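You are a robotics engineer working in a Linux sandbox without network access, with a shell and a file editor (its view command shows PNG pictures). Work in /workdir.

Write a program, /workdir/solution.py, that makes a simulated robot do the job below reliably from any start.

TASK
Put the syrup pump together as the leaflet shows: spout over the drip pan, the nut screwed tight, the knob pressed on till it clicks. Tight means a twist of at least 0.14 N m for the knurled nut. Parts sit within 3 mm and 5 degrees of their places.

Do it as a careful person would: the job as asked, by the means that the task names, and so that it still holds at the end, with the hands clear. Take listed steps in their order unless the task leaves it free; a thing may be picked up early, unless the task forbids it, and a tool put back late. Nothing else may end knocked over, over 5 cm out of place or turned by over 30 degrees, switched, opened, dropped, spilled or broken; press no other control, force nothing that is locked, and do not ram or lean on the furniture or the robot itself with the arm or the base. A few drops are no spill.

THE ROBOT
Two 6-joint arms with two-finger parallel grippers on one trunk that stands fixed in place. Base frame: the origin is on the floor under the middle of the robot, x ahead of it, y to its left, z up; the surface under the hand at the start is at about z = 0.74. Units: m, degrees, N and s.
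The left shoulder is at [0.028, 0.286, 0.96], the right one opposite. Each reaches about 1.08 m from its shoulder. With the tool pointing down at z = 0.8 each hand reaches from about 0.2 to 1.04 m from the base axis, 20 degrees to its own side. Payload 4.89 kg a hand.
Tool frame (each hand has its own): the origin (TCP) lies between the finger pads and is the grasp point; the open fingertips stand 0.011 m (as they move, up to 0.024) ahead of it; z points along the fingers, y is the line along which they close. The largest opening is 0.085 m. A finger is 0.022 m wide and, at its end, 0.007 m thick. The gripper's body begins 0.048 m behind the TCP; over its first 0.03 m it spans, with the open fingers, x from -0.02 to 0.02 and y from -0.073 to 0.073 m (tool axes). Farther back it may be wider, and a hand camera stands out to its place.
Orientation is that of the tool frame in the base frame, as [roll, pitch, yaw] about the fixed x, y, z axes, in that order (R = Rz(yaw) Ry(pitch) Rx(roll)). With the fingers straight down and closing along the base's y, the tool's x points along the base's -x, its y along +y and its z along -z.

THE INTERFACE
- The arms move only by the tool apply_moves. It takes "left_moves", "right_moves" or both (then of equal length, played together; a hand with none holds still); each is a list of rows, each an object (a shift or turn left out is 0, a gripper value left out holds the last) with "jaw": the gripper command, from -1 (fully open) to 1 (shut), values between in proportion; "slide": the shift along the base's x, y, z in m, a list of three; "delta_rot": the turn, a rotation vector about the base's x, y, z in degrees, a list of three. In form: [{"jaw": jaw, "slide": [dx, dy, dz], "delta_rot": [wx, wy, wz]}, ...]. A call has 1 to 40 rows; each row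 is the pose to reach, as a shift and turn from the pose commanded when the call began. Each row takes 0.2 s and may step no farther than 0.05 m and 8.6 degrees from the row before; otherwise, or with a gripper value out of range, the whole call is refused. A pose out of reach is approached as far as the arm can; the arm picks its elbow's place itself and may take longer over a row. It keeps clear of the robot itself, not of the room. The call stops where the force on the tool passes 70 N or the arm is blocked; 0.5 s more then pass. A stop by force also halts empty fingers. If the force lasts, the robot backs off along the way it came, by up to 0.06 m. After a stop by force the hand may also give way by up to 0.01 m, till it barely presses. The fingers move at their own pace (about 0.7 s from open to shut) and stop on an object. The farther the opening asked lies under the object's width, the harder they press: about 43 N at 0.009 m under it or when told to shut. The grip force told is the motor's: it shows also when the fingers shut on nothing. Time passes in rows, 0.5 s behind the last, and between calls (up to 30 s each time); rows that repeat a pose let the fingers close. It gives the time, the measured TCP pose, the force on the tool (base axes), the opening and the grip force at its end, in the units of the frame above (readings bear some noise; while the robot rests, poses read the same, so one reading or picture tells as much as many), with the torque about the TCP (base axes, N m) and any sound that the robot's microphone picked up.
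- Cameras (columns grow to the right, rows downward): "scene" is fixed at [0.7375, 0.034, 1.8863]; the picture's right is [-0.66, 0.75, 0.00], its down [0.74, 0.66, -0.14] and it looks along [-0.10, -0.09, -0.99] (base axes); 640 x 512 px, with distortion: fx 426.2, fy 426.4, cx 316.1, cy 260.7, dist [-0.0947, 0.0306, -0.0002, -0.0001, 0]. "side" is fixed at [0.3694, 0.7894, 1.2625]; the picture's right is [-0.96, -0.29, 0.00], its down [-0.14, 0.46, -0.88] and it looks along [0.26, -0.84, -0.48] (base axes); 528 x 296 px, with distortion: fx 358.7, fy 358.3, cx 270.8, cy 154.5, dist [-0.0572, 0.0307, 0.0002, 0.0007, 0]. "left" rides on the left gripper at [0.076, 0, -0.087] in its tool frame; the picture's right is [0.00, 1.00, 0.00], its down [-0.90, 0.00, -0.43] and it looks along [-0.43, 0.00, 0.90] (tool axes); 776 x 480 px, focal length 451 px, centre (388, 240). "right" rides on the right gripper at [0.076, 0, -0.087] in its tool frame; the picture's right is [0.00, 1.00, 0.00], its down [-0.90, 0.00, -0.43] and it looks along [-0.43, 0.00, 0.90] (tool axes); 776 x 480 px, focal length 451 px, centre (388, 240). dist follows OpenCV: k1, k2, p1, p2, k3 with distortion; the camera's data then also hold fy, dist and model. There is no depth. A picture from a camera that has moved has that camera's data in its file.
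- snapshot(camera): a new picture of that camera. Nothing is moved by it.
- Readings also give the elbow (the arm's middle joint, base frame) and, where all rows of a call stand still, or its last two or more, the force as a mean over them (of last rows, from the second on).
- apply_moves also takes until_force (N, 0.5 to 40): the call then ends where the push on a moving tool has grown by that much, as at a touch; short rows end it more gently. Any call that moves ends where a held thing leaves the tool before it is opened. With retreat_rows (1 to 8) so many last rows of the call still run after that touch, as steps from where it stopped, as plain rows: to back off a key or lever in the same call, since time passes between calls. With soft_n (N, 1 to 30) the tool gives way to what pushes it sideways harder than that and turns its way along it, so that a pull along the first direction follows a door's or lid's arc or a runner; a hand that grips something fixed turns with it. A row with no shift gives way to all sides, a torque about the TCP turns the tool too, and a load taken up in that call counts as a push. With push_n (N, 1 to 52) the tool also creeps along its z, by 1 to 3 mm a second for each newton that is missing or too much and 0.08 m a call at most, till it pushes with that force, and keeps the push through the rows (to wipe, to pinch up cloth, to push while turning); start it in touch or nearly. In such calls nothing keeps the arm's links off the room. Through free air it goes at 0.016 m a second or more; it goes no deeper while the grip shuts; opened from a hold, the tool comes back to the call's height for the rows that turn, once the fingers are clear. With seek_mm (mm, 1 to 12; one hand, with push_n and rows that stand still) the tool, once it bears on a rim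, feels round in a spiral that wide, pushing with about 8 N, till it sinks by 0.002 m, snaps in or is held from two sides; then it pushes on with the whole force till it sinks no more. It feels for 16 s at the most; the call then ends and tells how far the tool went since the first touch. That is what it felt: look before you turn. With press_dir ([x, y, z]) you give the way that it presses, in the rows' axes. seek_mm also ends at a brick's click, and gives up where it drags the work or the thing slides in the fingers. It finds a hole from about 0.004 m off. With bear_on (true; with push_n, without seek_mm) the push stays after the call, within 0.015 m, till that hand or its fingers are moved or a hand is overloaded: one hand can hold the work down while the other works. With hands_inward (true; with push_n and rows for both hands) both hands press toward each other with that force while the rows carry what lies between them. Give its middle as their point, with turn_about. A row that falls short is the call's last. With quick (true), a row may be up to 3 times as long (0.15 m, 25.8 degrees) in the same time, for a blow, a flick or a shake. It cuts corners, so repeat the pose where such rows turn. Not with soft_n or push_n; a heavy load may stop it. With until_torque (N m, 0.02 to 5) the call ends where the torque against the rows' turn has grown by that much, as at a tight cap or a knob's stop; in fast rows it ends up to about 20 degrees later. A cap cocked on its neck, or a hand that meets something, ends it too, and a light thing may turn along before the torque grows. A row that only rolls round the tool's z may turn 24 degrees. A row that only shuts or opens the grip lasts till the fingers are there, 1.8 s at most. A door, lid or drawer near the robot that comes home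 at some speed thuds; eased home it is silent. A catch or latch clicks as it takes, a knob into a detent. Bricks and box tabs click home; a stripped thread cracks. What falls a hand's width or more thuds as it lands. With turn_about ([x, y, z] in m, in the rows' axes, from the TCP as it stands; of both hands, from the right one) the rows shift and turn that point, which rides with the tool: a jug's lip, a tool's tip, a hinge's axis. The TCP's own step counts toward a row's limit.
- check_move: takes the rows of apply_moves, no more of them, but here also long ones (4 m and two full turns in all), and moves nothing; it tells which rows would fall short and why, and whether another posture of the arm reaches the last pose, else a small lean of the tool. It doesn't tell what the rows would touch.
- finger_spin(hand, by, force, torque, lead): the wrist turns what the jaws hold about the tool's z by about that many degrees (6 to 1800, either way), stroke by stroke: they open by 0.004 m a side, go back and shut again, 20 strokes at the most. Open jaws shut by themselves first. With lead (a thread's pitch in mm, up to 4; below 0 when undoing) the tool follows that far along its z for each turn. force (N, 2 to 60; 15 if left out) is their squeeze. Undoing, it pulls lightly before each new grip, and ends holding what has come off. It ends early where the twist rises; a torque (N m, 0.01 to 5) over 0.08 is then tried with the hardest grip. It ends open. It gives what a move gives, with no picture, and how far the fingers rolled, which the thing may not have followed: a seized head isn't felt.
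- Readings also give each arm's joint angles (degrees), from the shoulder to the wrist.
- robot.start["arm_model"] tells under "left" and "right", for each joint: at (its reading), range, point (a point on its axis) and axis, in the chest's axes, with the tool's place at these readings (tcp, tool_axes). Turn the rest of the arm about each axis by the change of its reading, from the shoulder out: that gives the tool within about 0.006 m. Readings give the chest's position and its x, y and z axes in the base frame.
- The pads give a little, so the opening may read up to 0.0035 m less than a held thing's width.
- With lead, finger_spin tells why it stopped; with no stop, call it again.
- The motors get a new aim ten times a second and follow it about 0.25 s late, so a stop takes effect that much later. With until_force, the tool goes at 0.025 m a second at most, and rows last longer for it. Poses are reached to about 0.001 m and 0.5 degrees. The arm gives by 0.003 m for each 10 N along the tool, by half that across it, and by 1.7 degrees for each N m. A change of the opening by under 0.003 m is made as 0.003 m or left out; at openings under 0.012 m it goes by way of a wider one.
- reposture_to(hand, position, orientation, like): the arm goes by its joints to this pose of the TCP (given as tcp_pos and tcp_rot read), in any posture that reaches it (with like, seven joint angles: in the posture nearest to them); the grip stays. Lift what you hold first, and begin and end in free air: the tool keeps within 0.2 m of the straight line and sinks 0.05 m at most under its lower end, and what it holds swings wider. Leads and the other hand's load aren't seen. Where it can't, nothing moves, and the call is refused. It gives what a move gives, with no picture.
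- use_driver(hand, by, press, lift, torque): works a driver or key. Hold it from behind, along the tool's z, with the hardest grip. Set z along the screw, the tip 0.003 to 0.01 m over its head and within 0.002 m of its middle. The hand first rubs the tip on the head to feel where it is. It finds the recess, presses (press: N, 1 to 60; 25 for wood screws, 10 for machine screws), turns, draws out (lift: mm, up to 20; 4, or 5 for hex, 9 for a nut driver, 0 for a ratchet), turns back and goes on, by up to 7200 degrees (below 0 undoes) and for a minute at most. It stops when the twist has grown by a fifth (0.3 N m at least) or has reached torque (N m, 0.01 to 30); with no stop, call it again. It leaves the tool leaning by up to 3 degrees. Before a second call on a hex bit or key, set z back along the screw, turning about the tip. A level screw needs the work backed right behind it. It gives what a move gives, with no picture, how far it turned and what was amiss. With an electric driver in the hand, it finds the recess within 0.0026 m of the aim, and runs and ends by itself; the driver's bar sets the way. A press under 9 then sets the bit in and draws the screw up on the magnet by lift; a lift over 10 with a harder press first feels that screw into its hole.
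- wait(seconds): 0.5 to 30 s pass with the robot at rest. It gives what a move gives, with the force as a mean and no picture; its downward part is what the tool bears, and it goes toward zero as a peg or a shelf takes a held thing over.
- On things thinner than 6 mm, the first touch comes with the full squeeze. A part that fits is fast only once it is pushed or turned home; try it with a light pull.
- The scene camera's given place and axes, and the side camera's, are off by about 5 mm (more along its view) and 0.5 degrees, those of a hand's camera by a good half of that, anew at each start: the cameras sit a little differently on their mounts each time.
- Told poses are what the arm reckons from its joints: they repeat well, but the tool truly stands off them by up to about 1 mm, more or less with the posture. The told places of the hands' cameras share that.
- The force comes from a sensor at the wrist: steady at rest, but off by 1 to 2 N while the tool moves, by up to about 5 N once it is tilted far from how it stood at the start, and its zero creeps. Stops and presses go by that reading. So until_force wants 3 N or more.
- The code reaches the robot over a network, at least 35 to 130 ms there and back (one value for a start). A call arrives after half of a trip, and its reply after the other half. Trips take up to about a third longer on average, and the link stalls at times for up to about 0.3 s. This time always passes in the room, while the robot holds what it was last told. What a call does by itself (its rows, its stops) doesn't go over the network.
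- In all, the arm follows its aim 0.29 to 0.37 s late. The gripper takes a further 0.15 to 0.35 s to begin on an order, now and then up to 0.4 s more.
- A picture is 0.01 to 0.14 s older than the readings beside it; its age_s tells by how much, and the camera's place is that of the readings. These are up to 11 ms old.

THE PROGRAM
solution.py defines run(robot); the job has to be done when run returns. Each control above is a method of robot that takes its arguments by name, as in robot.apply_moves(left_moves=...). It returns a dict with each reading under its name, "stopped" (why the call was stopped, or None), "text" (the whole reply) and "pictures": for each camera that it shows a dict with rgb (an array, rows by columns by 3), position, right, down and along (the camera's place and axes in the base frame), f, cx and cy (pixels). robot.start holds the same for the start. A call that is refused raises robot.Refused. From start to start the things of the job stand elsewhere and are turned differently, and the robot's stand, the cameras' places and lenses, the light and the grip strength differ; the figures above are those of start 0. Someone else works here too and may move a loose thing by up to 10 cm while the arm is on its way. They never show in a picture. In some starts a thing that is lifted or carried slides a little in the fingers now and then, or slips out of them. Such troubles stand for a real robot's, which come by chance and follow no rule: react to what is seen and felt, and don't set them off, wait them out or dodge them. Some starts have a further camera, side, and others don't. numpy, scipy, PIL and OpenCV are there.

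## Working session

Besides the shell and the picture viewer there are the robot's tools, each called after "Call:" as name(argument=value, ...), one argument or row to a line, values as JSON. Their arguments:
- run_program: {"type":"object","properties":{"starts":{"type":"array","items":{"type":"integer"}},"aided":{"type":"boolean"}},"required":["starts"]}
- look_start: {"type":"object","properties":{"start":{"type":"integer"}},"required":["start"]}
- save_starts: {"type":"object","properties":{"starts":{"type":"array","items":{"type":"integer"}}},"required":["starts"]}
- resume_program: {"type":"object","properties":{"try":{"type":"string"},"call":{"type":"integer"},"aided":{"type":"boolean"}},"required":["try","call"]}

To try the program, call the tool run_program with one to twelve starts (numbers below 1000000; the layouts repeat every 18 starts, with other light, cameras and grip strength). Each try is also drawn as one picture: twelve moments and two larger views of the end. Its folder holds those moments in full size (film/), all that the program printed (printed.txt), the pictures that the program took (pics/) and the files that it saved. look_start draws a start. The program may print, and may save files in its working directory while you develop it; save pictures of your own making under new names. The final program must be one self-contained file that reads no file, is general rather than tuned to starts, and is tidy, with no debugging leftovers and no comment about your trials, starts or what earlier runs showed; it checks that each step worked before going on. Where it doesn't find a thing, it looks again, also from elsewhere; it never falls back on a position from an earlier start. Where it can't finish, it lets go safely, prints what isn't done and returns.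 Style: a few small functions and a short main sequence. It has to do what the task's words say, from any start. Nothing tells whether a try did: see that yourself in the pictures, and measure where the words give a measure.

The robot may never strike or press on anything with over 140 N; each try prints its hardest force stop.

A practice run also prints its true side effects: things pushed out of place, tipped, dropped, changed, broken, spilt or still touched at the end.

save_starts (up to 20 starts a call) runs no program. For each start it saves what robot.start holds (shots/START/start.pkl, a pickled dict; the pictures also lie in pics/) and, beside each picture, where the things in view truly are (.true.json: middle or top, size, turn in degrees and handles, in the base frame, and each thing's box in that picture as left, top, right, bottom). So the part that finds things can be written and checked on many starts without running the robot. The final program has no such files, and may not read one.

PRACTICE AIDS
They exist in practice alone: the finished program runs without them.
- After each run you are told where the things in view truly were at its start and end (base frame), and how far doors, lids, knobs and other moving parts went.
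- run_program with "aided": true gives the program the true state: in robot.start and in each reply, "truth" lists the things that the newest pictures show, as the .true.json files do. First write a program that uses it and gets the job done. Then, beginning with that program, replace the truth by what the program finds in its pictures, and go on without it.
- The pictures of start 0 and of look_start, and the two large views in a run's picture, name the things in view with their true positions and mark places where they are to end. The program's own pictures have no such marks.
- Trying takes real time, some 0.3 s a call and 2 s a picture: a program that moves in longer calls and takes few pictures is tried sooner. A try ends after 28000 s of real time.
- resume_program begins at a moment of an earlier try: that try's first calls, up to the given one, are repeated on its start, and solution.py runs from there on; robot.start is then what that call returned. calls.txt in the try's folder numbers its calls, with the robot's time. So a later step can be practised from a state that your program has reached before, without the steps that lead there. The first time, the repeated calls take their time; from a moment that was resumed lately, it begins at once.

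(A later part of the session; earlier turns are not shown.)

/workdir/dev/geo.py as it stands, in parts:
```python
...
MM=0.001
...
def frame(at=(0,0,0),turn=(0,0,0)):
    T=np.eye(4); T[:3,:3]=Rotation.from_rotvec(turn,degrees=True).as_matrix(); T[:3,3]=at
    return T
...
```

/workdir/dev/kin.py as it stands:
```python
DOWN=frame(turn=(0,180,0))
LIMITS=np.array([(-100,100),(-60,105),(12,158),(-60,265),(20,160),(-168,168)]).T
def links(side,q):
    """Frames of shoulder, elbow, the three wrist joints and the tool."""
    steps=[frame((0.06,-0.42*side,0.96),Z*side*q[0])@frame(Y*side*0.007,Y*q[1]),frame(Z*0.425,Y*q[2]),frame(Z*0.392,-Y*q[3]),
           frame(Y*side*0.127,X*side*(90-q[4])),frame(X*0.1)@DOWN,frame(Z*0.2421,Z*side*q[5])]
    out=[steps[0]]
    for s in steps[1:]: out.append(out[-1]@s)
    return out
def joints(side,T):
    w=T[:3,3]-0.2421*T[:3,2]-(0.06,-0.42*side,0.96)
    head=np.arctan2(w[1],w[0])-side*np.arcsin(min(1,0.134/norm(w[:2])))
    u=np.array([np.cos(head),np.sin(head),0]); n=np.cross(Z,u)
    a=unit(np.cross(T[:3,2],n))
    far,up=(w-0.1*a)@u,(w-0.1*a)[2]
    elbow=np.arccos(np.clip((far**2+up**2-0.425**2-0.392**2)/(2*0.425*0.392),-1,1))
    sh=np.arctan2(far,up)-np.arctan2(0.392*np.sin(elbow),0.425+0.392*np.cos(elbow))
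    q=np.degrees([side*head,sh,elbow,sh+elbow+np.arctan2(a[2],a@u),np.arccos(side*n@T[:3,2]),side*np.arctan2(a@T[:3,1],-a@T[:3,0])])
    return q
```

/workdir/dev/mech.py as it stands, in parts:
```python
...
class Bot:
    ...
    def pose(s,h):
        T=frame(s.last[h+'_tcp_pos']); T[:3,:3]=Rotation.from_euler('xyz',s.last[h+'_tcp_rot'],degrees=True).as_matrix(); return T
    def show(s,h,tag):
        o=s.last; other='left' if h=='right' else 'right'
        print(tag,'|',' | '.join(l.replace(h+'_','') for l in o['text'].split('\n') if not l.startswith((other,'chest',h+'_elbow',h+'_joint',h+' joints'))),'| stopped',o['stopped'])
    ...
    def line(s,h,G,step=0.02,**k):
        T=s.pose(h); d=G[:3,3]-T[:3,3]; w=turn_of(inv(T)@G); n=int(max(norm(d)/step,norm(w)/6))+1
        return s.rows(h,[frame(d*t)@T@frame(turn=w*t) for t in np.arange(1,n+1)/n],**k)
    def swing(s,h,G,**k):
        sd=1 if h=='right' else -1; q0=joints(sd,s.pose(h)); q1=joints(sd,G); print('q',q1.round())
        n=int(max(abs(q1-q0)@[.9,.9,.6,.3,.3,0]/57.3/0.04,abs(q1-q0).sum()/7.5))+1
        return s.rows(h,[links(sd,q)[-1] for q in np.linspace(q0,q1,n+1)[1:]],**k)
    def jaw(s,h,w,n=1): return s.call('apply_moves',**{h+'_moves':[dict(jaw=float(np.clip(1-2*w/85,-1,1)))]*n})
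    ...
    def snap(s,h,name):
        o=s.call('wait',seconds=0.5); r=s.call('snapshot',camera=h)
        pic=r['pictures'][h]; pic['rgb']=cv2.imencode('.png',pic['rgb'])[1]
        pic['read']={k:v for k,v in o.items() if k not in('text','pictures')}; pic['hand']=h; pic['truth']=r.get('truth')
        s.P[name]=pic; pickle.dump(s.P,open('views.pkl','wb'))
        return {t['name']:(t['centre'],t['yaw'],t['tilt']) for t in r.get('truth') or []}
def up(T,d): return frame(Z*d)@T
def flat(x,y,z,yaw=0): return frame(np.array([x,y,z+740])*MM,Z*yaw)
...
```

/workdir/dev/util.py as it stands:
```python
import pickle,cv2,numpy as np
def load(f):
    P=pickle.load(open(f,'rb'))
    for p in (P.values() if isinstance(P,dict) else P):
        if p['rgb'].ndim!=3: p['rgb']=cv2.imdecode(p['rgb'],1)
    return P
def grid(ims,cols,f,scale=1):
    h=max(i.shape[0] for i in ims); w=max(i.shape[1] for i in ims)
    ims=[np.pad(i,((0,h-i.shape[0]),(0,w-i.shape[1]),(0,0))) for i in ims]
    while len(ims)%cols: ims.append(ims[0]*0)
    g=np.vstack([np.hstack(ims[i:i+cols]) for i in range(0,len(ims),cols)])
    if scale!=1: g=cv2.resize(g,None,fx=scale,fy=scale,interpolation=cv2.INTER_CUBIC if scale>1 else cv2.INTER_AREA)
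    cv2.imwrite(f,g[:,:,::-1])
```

Call:
resume_program(
  try="009_start0",
  call=138,
  aided=true,
)

```text
start 0: the program ran to its end; ended at 379 s after 13 calls; force stops 0; side effects: none; picture: runs/010_start0/film.png
truly, at the start (base frame, m): syrup jar middle [0.633, 0.136, 0.79], turned -14.0 degrees; pump body middle [0.712, -0.427, 0.766], turned -15.0 degrees; plunger middle [0.647, -0.256, 0.805], turned -69.0 degrees; knurled nut middle [0.515, 0.292, 0.749], turned 163.0 degrees; pump knob middle [0.411, -0.365, 0.754], turned -57.0 degrees; pump stand middle [0.63, -0.211, 0.79], turned -69.0 degrees
truly, at the end (base frame, m): pump body middle [0.588, -0.02, 0.841], turned -90.0 degrees; plunger middle [0.639, -0.021, 0.898], turned -160.0 degrees; knurled nut middle [0.639, -0.021, 0.902], turned 154.0 degrees; pump knob middle [0.411, -0.365, 0.754], turned -57.0 degrees; pump stand middle [0.63, -0.211, 0.79], turned -69.0 degrees; leaflet middle [0.955, 0.123, 0.873], turned -96.0 degrees
, -0.65] | moment: [-0.04, 0.04, -0.02] | gripper_width: 0.0552 | finger_force: 0.1 | fingers rolled: 180.0 | strokes: 2 | stopped None
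spin [0.639, -0.0196, 0.9237] -0.1 [0.5, -0.2, -0.7] [0.02, 0.05, -0.01] ([0.64, -0.02, 0.906], -17.0, 0) -91.0  ['fingers rolled: 180.0', 'strokes: 2']
 | clock: 298.8 | tcp_pos: [0.639, -0.0196, 0.9237] | tcp_rot: [-179.7, -0.1, -0.1] | ft_force: [0.5, -0.2, -0.7] | mean force: [0.44, 0.03, -0.72] | moment: [0.02, 0.05, -0.01] | gripper_width: 0.0552 | finger_force: 0.0 | fingers rolled: 180.0 | strokes: 2 | stopped None
spin [0.6396, -0.02, 0.9224] 0.0 [0.0, 0.2, 0.1] [-0.04, -0.02, -0.01] ([0.639, -0.02, 0.905], 163.0, 0) -91.0  ['fingers rolled: 180.0', 'strokes: 2']
 | clock: 316.9 | tcp_pos: [0.6396, -0.02, 0.9224] | tcp_rot: [-179.8, -0.1, 0.0] | ft_force: [0.0, 0.2, 0.1] | mean force: [-0.05, 0.32, -0.32] | moment: [-0.04, -0.02, -0.01] | gripper_width: 0.0552 | finger_force: 0.0 | fingers rolled: 180.0 | strokes: 2 | stopped None
spin [0.6399, -0.0201, 0.9212] 0.0 [-0.2, 0.1, -0.4] [-0.02, -0.03, -0.01] ([0.64, -0.02, 0.903], -16.0, 0) -91.0  ['fingers rolled: 180.0', 'strokes: 2']
 | clock: 335.3 | tcp_pos: [0.6399, -0.0201, 0.9212] | tcp_rot: [180.0, -0.1, 0.0] | ft_force: [-0.2, 0.1, -0.4] | mean force: [-0.14, 0.17, -0.31] | moment: [-0.02, -0.03, -0.01] | gripper_width: 0.0552 | finger_force: 0.1 | fingers rolled: 180.0 | strokes: 2 | stopped None
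spin [0.6404, -0.0205, 0.9196] 0.2 [-0.3, 0.8, -0.3] [-0.14, -0.05, -0.03] ([0.64, -0.021, 0.902], 164.0, 0) -92.0  ['fingers rolled: 180.0', 'strokes: 2']
 | clock: 353.4 | tcp_pos: [0.6404, -0.0205, 0.9196] | tcp_rot: [179.9, 0.0, 0.2] | ft_force: [-0.3, 0.8, -0.3] | mean force: [-0.19, 0.55, -0.25] | moment: [-0.14, -0.05, -0.03] | gripper_width: 0.0552 | finger_force: 0.2 | fingers rolled: 180.0 | strokes: 2 | stopped None
spin [0.6403, -0.0207, 0.9192] 167.4 [0.2, 0.7, -0.9] [-0.12, 0.0, -0.02] ([0.639, -0.021, 0.902], 154.0, 0) -90.0 the twist at the wrist rose to the torque asked for ['fingers rolled: 8.0', 'strokes: 2', 'stopped: the twist at the wrist rose to the torque asked for']
 | clock: 375.9 | tcp_pos: [0.6403, -0.0207, 0.9192] | tcp_rot: [179.9, 0.4, 167.4] | ft_force: [0.2, 0.7, -0.9] | mean force: [0.22, 0.72, -0.72] | moment: [-0.12, 0.0, -0.02] | gripper_width: 0.0552 | finger_force: 0.0 | fingers rolled: 8.0 | strokes: 2 | stopped: the twist at the wrist rose to the torque asked for | stopped the twist at the wrist rose to the torque asked for
```

```bash
cd /workdir; d=$(ls -d runs/* | tail -1); echo $d; grep -v '^ |' $d/printed.txt; tail -16 $d/calls.txt | tr '\n' ';'
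```

```text
runs/010_start0
turn [0.6397, -0.0197, 0.9276] 135.0 [-0.5, 0.6, 3.7] [-0.02, 0.07, 0.01] ([0.64, -0.02, 0.91], 118.0, 0) -90.0  []
turn [0.6395, -0.0198, 0.9272] 89.9 [-0.8, 0.7, 4.1] [-0.02, 0.04, 0.03] ([0.64, -0.02, 0.91], 73.0, 0) -90.0  []
turn [0.6393, -0.0197, 0.9266] 45.1 [-0.8, 1.1, 4.1] [-0.09, 0.04, 0.04] ([0.64, -0.02, 0.91], 28.0, 0) -90.0  []
turn [0.6396, -0.0196, 0.9263] 0.0 [-0.5, 1.4, 4.3] [0.02, -0.01, 0.03] ([0.64, -0.02, 0.909], -17.0, 0) -90.0  []
spin [0.6396, -0.02, 0.9252] -0.1 [0.4, 0.3, -0.6] [-0.04, 0.04, -0.02] ([0.639, -0.02, 0.908], 163.0, 0) -91.0  ['fingers rolled: 180.0', 'strokes: 2']
spin [0.639, -0.0196, 0.9237] -0.1 [0.5, -0.2, -0.7] [0.02, 0.05, -0.01] ([0.64, -0.02, 0.906], -17.0, 0) -91.0  ['fingers rolled: 180.0', 'strokes: 2']
spin [0.6396, -0.02, 0.9224] 0.0 [0.0, 0.2, 0.1] [-0.04, -0.02, -0.01] ([0.639, -0.02, 0.905], 163.0, 0) -91.0  ['fingers rolled: 180.0', 'strokes: 2']
spin [0.6399, -0.0201, 0.9212] 0.0 [-0.2, 0.1, -0.4] [-0.02, -0.03, -0.01] ([0.64, -0.02, 0.903], -16.0, 0) -91.0  ['fingers rolled: 180.0', 'strokes: 2']
spin [0.6404, -0.0205, 0.9196] 0.2 [-0.3, 0.8, -0.3] [-0.14, -0.05, -0.03] ([0.64, -0.021, 0.902], 164.0, 0) -92.0  ['fingers rolled: 180.0', 'strokes: 2']
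spin [0.6403, -0.0207, 0.9192] 167.4 [0.2, 0.7, -0.9] [-0.12, 0.0, -0.02] ([0.639, -0.021, 0.902], 154.0, 0) -90.0 the twist at the wrist rose to the torque asked for ['fingers rolled: 8.0', 'strokes: 2', 'stopped: the twist at the wrist rose to the torque asked for']
136 250.7 s apply_moves;137 251.6 s apply_moves;138 252.5 s apply_moves;139 255.0 s apply_moves;140 257.5 s apply_moves;141 260.0 s apply_moves;142 262.6 s apply_moves;143 280.7 s finger_spin;144 298.8 s finger_spin;145 316.9 s finger_spin;146 335.3 s finger_spin;147 353.4 s finger_spin;148 375.9 s finger_spin;149 377.8 s apply_moves;150 378.9 s wait;151 379.0 s snapshot;
```

```bash
cd /workdir/dev; cp ../runs/009_start0/views.pkl views4.pkl; cp ../runs/010_start0/views.pkl views5.pkl; cat geo.py kin.py mech.py > ../solution.py; cat >> ../solution.py <<'EOF'
def run(robot):
    b=Bot(robot); h='right'
    def brief(tag):
        o=b.last; t={t['name']:(t['centre'],t['tilt']) for t in o.get('truth',[])}
        print(tag,o[h+'_tcp_pos'],o[h+'_ft_force'],t.get('pump knob'),t.get('plunger'),(o['stopped'] or '')[:90],[l for l in o['text'].split('\n') if not l.startswith(('left','right','ch','clock'))],[k for k in o if not k.startswith(('left','right','ch','clock','t','pic','stop'))])
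    def fine(t,d):
        b.line(h,up(t,d+.012)); b.line(h,up(t,d+.006)); b.line(h,up(t,d))
    b.swing('left',frame((0.45,0.4,1.05))@DOWN)
    g=flat(411.2,-365.1,23+8,0)@DOWN
    b.swing(h,up(g,.06)); b.snap(h,'knob_pre'); fine(g,0); b.jaw(h,0); b.show(h,'grip')
    b.line(h,up(g,.26)); b.snap(h,'knob_held')
    t=flat(639.3,-20.5,31+215,20)@DOWN
    b.swing(h,up(t,.05)); fine(t,.02); print(b.snap(h,'knob_hover').get('pump knob'))
    for d in [16,2,2,2,2,2,2,2,2,2,2,2,2,2,2,2,2,2,2,2,2,2]:
        b.line(h,up(b.pose(h),-d*MM),step=0.003); brief('knob')
        if b.last[h+'_ft_force'][2]>45: break
    b.jaw(h,85); b.line(h,up(b.pose(h),.07)); print(b.snap(h,'knob_in').get('pump knob'))
EOF
```

```text
(no output)
```

Call:
resume_program(
  try="010_start0",
  call=150,
  aided=true,
)

```text
start 0: the program ran to its end; ended at 449 s after 47 calls; force stops 0; side effects: none; picture: runs/011_start0/film.png
truly, at the start (base frame, m): syrup jar middle [0.633, 0.136, 0.79], turned -14.0 degrees; pump body middle [0.712, -0.427, 0.766], turned -15.0 degrees; plunger middle [0.647, -0.256, 0.805], turned -69.0 degrees; knurled nut middle [0.515, 0.292, 0.749], turned 163.0 degrees; pump knob middle [0.411, -0.365, 0.754], turned -57.0 degrees; pump stand middle [0.63, -0.211, 0.79], turned -69.0 degrees
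truly, at the end (base frame, m): syrup jar middle [0.62, -0.02, 0.81], turned -91.0 degrees; pump body middle [0.588, -0.02, 0.841], turned -90.0 degrees; plunger middle [0.639, -0.02, 0.897], turned -160.0 degrees; knurled nut middle [0.64, -0.02, 0.902], turned 154.0 degrees; pump knob middle [0.639, -0.02, 0.957], turned -37.0 degrees; pump stand middle [0.63, -0.211, 0.79], turned -69.0 degrees; leaflet middle [0.955, 0.123, 0.873], turned -96.0 degrees
.  4.]
([0.639, -0.02, 0.989], -37.0, 0)
knob [0.6393, -0.0201, 0.9896] [0.8, 0.2, 0.1] ([0.639, -0.02, 0.973], 0) ([0.639, -0.021, 0.898], 0)  [] []
knob [0.6393, -0.0202, 0.9873] [0.3, 0.2, -0.3] ([0.639, -0.02, 0.971], 0) ([0.639, -0.021, 0.898], 0)  [] []
knob [0.6395, -0.0202, 0.9851] [0.7, 0.3, -0.3] ([0.639, -0.02, 0.968], 0) ([0.639, -0.021, 0.898], 0)  [] []
knob [0.6393, -0.0204, 0.9839] [1.0, -0.6, -0.5] ([0.639, -0.02, 0.967], 0) ([0.639, -0.021, 0.898], 0)  [] []
knob [0.6394, -0.0204, 0.9813] [0.9, 0.0, -0.4] ([0.639, -0.02, 0.965], 0) ([0.639, -0.021, 0.898], 0)  [] []
knob [0.6394, -0.0203, 0.9794] [1.2, -0.2, -0.4] ([0.639, -0.02, 0.963], 0) ([0.639, -0.021, 0.898], 0)  [] []
knob [0.6392, -0.0203, 0.9776] [0.7, 0.1, -0.3] ([0.639, -0.02, 0.961], 0) ([0.639, -0.021, 0.898], 0)  [] []
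knob [0.6393, -0.0204, 0.9751] [0.8, 0.2, -0.4] ([0.639, -0.02, 0.959], 0) ([0.639, -0.021, 0.898], 0)  [] []
knob [0.6394, -0.0204, 0.9747] [0.7, 0.2, 2.5] ([0.639, -0.02, 0.958], 0) ([0.639, -0.021, 0.898], 0)  [] []
knob [0.6395, -0.0204, 0.9746] [0.4, -0.3, 5.7] ([0.64, -0.02, 0.958], 0) ([0.639, -0.021, 0.897], 0)  [] []
knob [0.6397, -0.0202, 0.9748] [0.3, -0.5, 9.6] ([0.64, -0.02, 0.958], 0) ([0.64, -0.021, 0.897], 0)  [] []
knob [0.6401, -0.0201, 0.9746] [0.0, -0.7, 13.4] ([0.64, -0.02, 0.958], 0) ([0.64, -0.02, 0.897], 0)  [] []
knob [0.6398, -0.0207, 0.9735] [0.2, -0.5, 15.7] ([0.64, -0.021, 0.957], 0) ([0.64, -0.021, 0.897], 0)  ['heard: snap'] ['heard']
knob [0.6398, -0.0206, 0.9735] [-0.6, -3.3, 20.1] ([0.64, -0.02, 0.957], 0) ([0.64, -0.02, 0.897], 0)  [] []
knob [0.6398, -0.0204, 0.9735] [-1.1, -3.6, 24.0] ([0.64, -0.02, 0.957], 0) ([0.64, -0.02, 0.897], 0)  [] []
knob [0.6399, -0.0203, 0.9734] [-1.3, -3.6, 28.1] ([0.64, -0.02, 0.957], 0) ([0.64, -0.02, 0.897], 0)  [] []
knob [0.6403, -0.02, 0.9734] [-0.6, -2.2, 31.2] ([0.64, -0.02, 0.957], 0) ([0.64, -0.02, 0.897], 1)  [] []
knob [0.6402, -0.0199, 0.9734] [-1.3, -2.7, 35.4] ([0.64, -0.02, 0.957], 0) ([0.64, -0.02, 0.897], 0)  [] []
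knob [0.6403, -0.0198, 0.9733] [-1.9, -3.4, 39.2] ([0.64, -0.02, 0.957], 0) ([0.64, -0.02, 0.897], 1)  [] []
knob [0.6404, -0.0198, 0.9731] [-3.6, -2.3, 43.1] ([0.641, -0.02, 0.957], 1) ([0.64, -0.02, 0.897], 1)  [] []
knob [0.6406, -0.0197, 0.9723] [-1.7, -3.6, 43.5] ([0.641, -0.02, 0.957], 1) ([0.64, -0.02, 0.897], 1)  [] []
knob [0.6406, -0.0197, 0.97] [-0.1, -1.9, 43.8] ([0.641, -0.02, 0.957], 1) ([0.64, -0.02, 0.897], 1)  [] []
([0.639, -0.02, 0.957], -37.0, 0)
```

```bash
cd /workdir; d=$(ls -d runs/* | tail -1); cp $d/views.pkl dev/views6.pkl; head -8 $d/printed.txt
```

```text
q [-17. -16. 117. 101.  90. -17.]
q [-13.  -1. 144. 143.  90. -13.]
grip | clock: 401.9 | tcp_pos: [0.4112, -0.3649, 0.7707] | tcp_rot: [-179.8, -0.1, -179.9] | ft_force: [1.0, -0.3, 0.4] | mean force: [0.78, -0.3, 0.52] | moment: [0.06, 0.13, 0.01] | gripper_width: 0.0392 | finger_force: 42.9 | stopped None
q [24. 28. 70. 98. 90.  4.]
([0.639, -0.02, 0.989], -37.0, 0)
knob [0.6393, -0.0201, 0.9896] [0.8, 0.2, 0.1] ([0.639, -0.02, 0.973], 0) ([0.639, -0.021, 0.898], 0)  [] []
knob [0.6393, -0.0202, 0.9873] [0.3, 0.2, -0.3] ([0.639, -0.02, 0.971], 0) ([0.639, -0.021, 0.898], 0)  [] []
knob [0.6395, -0.0202, 0.9851] [0.7, 0.3, -0.3] ([0.639, -0.02, 0.968], 0) ([0.639, -0.021, 0.898], 0)  [] []
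```

View /workdir/runs/011_start0/film.png

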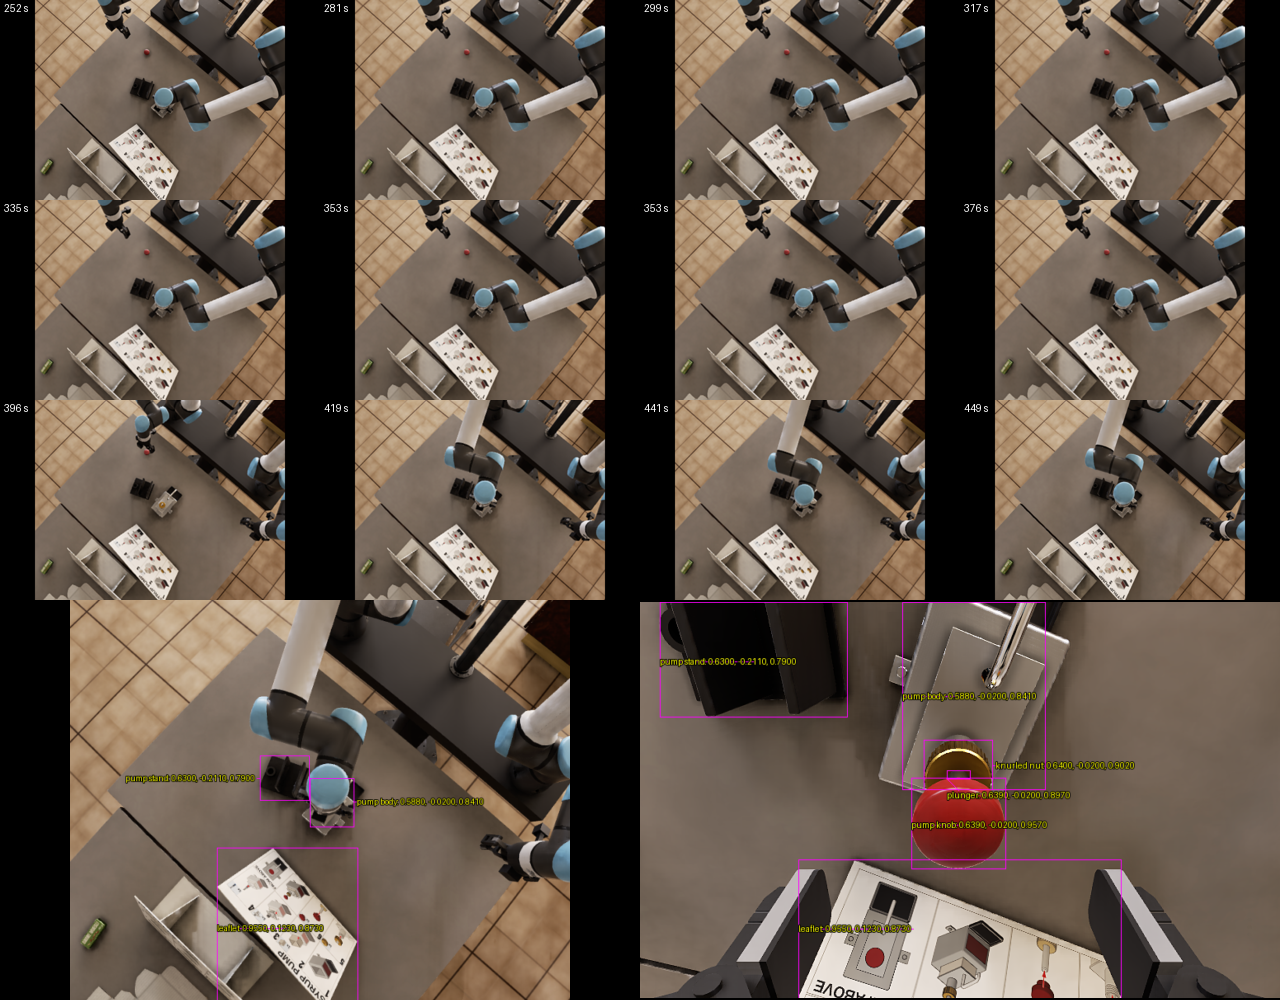

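```bash
cd /workdir && ls -la . dev runs shots | head -120 && cat dev/geo.py
```

```text
.:
total 44
drwxr-xr-x  7 agent agent 4096 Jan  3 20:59 .
drwxr-xr-x 22 root  root  4096 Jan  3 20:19 ..
drwxr-xr-x  2 agent agent 4096 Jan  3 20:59 dev
drwxr-xr-x  2 agent agent 4096 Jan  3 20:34 pics
drwxr-xr-x 12 agent agent 4096 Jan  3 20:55 runs
drwxr-xr-x 20 agent agent 4096 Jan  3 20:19 shots
-rw-r--r--  1 agent agent 8840 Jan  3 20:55 solution.py
drwxr-xr-x  3 agent agent 4096 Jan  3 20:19 start0

dev:
total 51392
drwxr-xr-x 2 agent agent     4096 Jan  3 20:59 .
drwxr-xr-x 7 agent agent     4096 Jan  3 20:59 ..
-rw-r--r-- 1 agent agent     2780 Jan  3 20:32 ba.py
-rw-r--r-- 1 agent agent     1769 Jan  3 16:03 base.py
-rw-r--r-- 1 agent agent     1023 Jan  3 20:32 fit1.py
-rw-r--r-- 1 agent agent     2376 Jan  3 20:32 fit2.py
-rw-r--r-- 1 agent agent     1806 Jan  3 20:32 fit3.py
-rw-r--r-- 1 agent agent     3416 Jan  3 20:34 fit4.py
-rw-r--r-- 1 agent agent     4313 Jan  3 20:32 geo.py
-rw-r--r-- 1 agent agent     1091 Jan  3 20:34 kin.py
-rw-r--r-- 1 agent agent     2307 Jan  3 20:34 mech.py
-rw-r--r-- 1 agent agent      935 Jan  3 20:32 par.pkl
-rw-r--r-- 1 agent agent      649 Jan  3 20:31 util.py
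-rw-r--r-- 1 agent agent 24591950 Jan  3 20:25 views0.pkl
-rw-r--r-- 1 agent agent 15798177 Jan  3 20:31 views1.pkl
-rw-r--r-- 1 agent agent  5012288 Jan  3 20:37 views2.pkl
-rw-r--r-- 1 agent agent  3478252 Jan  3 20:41 views3.pkl
-rw-r--r-- 1 agent agent  1023017 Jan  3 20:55 views4.pkl
-rw-r--r-- 1 agent agent   441220 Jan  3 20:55 views5.pkl
-rw-r--r-- 1 agent agent  2214657 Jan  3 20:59 views6.pkl

runs:
total 48
drwxr-xr-x 12 agent agent 4096 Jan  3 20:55 .
drwxr-xr-x  7 agent agent 4096 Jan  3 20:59 ..
drwxr-xr-x  3 agent agent 4096 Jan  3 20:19 002_start15
drwxr-xr-x  2 agent agent 4096 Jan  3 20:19 003_start0
drwxr-xr-x  4 agent agent 4096 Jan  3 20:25 004_start0
drwxr-xr-x  3 agent agent 4096 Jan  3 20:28 005_start0
drwxr-xr-x  4 agent agent 4096 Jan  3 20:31 006_start0
drwxr-xr-x  4 agent agent 4096 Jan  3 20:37 007_start0
drwxr-xr-x  4 agent agent 4096 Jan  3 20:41 008_start0
drwxr-xr-x  4 agent agent 4096 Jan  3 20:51 009_start0
drwxr-xr-x  4 agent agent 4096 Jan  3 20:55 010_start0
drwxr-xr-x  4 agent agent 4096 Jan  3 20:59 011_start0

shots:
total 80
drwxr-xr-x 20 agent agent 4096 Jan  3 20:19 .
drwxr-xr-x  7 agent agent 4096 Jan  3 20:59 ..
drwxr-xr-x  3 agent agent 4096 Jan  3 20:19 0
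drwxr-xr-x  3 agent agent 4096 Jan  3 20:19 1
drwxr-xr-x  3 agent agent 4096 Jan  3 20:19 10
drwxr-xr-x  3 agent agent 4096 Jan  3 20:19 11
drwxr-xr-x  3 agent agent 4096 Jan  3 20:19 12
drwxr-xr-x  3 agent agent 4096 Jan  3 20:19 13
drwxr-xr-x  3 agent agent 4096 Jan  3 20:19 14
drwxr-xr-x  3 agent agent 4096 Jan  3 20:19 15
drwxr-xr-x  3 agent agent 4096 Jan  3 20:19 16
drwxr-xr-x  3 agent agent 4096 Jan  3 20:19 17
drwxr-xr-x  3 agent agent 4096 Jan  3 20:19 2
drwxr-xr-x  3 agent agent 4096 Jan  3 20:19 3
drwxr-xr-x  3 agent agent 4096 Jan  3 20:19 4
drwxr-xr-x  3 agent agent 4096 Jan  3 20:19 5
drwxr-xr-x  3 agent agent 4096 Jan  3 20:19 6
drwxr-xr-x  3 agent agent 4096 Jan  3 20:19 7
drwxr-xr-x  3 agent agent 4096 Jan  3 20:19 8
drwxr-xr-x  3 agent agent 4096 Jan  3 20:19 9
import numpy as np, cv2
from numpy.linalg import inv, norm
from scipy.spatial.transform import Rotation
MM=0.001
X,Y,Z=np.eye(3)
def frame(at=(0,0,0),turn=(0,0,0)):
    T=np.eye(4); T[:3,:3]=Rotation.from_rotvec(turn,degrees=True).as_matrix(); T[:3,3]=at
    return T
def put(T,p): return p@T[:3,:3].T+T[:3,3]
def unit(v): return v/(norm(v,axis=-1,keepdims=True)+1e-12)
def turn_of(T): return Rotation.from_matrix(T[:3,:3]).as_rotvec(degrees=True)
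def box(x,y,z,bore=None):
    lo,hi=np.array([(-s/2,s/2) if np.isscalar(s) else s for s in (x,y,z)]).T*MM
    return frame((lo+hi)/2),abs(hi-lo)/2,False,bore
def rod(a,b,d,bore=None):
    a,b=[np.array((0,0,e) if np.isscalar(e) else e)*MM for e in (a,b)]
    turn=Rotation.align_vectors([b-a],[Z])[0].as_rotvec(degrees=True)
    return frame((a+b)/2,turn),np.array([d*MM,d*MM,norm(b-a)])/2,True,bore
def line(a,b,r=0,step=2.5):
    a,b=[np.array((0,0,e) if np.isscalar(e) else e,float) for e in (a,b)]
    n=int(norm(b-a)/step+1.037)
    s=(np.arange(n)[:,None]+.5)/n
    return np.c_[(a+s*(b-a))*MM,np.tile([*unit(b-a),r*MM],(n,1))]
def sides(a,b,d): return np.vstack([line(a,b,d/2),line(a,b,-d/2)])
def ring(z,d,y=0,step=2):
    n=int(np.pi*d/step); t=np.arange(n)*2*np.pi/n; c,s=np.cos(t),np.sin(t)
    return np.c_[c*d/2*MM,(y+s*d/2)*MM,t*0+z*MM,-s,c,t*0,t*0]
def corners(x,y,z):
    (x0,x1),(y0,y1)=[(-s/2,s/2) if np.isscalar(s) else s for s in (x,y)]
    return [(x0,y0,z),(x1,y0,z),(x1,y1,z),(x0,y1,z)]
def rect(x,y,z):
    c=corners(x,y,z); return np.vstack([line(c[i-1],c[i]) for i in range(4)])
def posts(x,y,z0,z1): return np.vstack([line(a,b) for a,b in zip(corners(x,y,z0),corners(x,y,z1))])
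class Shape:
    def __init__(s,solids,edges=None):
        s.edges=np.vstack(edges) if edges else None
        s.back=inv([x[0] for x in solids]); s.half=np.array([x[1] for x in solids])[:,None]
        s.round=np.array([x[2] for x in solids])[:,None]
        s.bore=np.array([x[3] or (0,0,0) for x in solids],float)[:,None]*MM*[.5,.5,1]
    def local(s,p): return p@s.back[:,:3,:3].transpose(0,2,1)+s.back[:,None,:3,3]
    def span(s,o,d,half):
        t=np.sort([(-half-o)/d,(half-o)/d],axis=0)
        a,b=(d[...,:2]**2).sum(-1),(o*d)[...,:2].sum(-1)
        q=np.sqrt(np.maximum(b*b-a*((o[...,:2]**2).sum(-1)-half[...,0]**2),0))
        q=np.where(s.round,q,np.inf)
        return np.maximum(t[0].max(-1),(-b-q)/a),np.minimum(t[1].min(-1),(-b+q)/a)
    def hides(s,p,eye,grow=-2e-4):
        o=s.local(p); d=s.local(eye[None])-o+1e-12
        t0,t1=s.span(o,d,s.half+grow); t0=np.maximum(t0,0); t1=np.minimum(t1,1)
        h0,h1=s.span(o-s.half*Z,d,s.bore-grow)
        return ((t1>t0)&((t0<h0)|(t1>h1))).any(0)
    def outline(s,eye):
        p,d,r=s.edges[:,:3],s.edges[:,3:6],s.edges[:,6:]
        n=np.cross(d,eye-p); k=abs(r)/(norm(n,axis=1,keepdims=True)+1e-9); k=np.minimum(k,1); n=unit(n)
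        return p+r*n*np.sqrt(1-k*k)+abs(r)*k*np.cross(n,d),d
class View:
    def __init__(s,pic):
        s.pic=pic; s.rgb=pic['rgb']
        s.pose=np.eye(4); s.pose[:3]=np.transpose([pic[k] for k in('right','down','along','position')])
        s.f=np.array([pic['f'],pic.get('fy',pic['f'])]); s.c=np.array([pic['cx'],pic['cy']])-0.5
        s.k=pic.get('dist',(0,0))[:2]
        s.tone=cv2.GaussianBlur(np.log(s.rgb.astype(np.float32)+40),(0,0),0.7)
    def pixels(s,p):
        q=put(inv(s.pose),p); u=q[...,:2]/np.maximum(q[...,2:],1e-3); r=np.minimum((u*u).sum(-1,keepdims=True),2)
        return u*(1+s.k[0]*r+s.k[1]*r*r)*s.f+s.c
    def point(s,uv,z):
        u=v=(np.asarray(uv)-s.c)/s.f
        for _ in range(8):
            r=u@u; u=v/(1+s.k[0]*r+s.k[1]*r*r)
        d=s.pose[:3,:3]@[*u,1]
        return s.pose[:3,3]+d*(z-s.pose[2,3])/d[2]
    def match(s,uv,n,reach):
        k=np.arange(-int(2*reach)-2,int(2*reach)+3)*1.0
        t=n[:,::-1]*[1,-1]
        g=(uv[:,None]+n[:,None]*k[:,None])
        prof=sum(cv2.remap(s.tone,(g+j*t[:,None]).astype(np.float32),None,cv2.INTER_LINEAR,borderMode=cv2.BORDER_REPLICATE) for j in(-1.5,0,1.5))/3
        e=norm(prof[:,2:]-prof[:,:-2],axis=2)
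        a,b,c=e[:,:-2],e[:,1:-1],e[:,2:]
        off=k[2:-2]+np.clip(.5*(a-c)/np.minimum(a-2*b+c,-1e-6),-.5,.5)
        w=((b>=a)&(b>=c))*b*b/(b*b+0.1**2)*np.exp(-.5*(off/reach)**2)
        i=w.argmax(1); r=np.arange(len(uv))
        return off[r,i],w[r,i]
```

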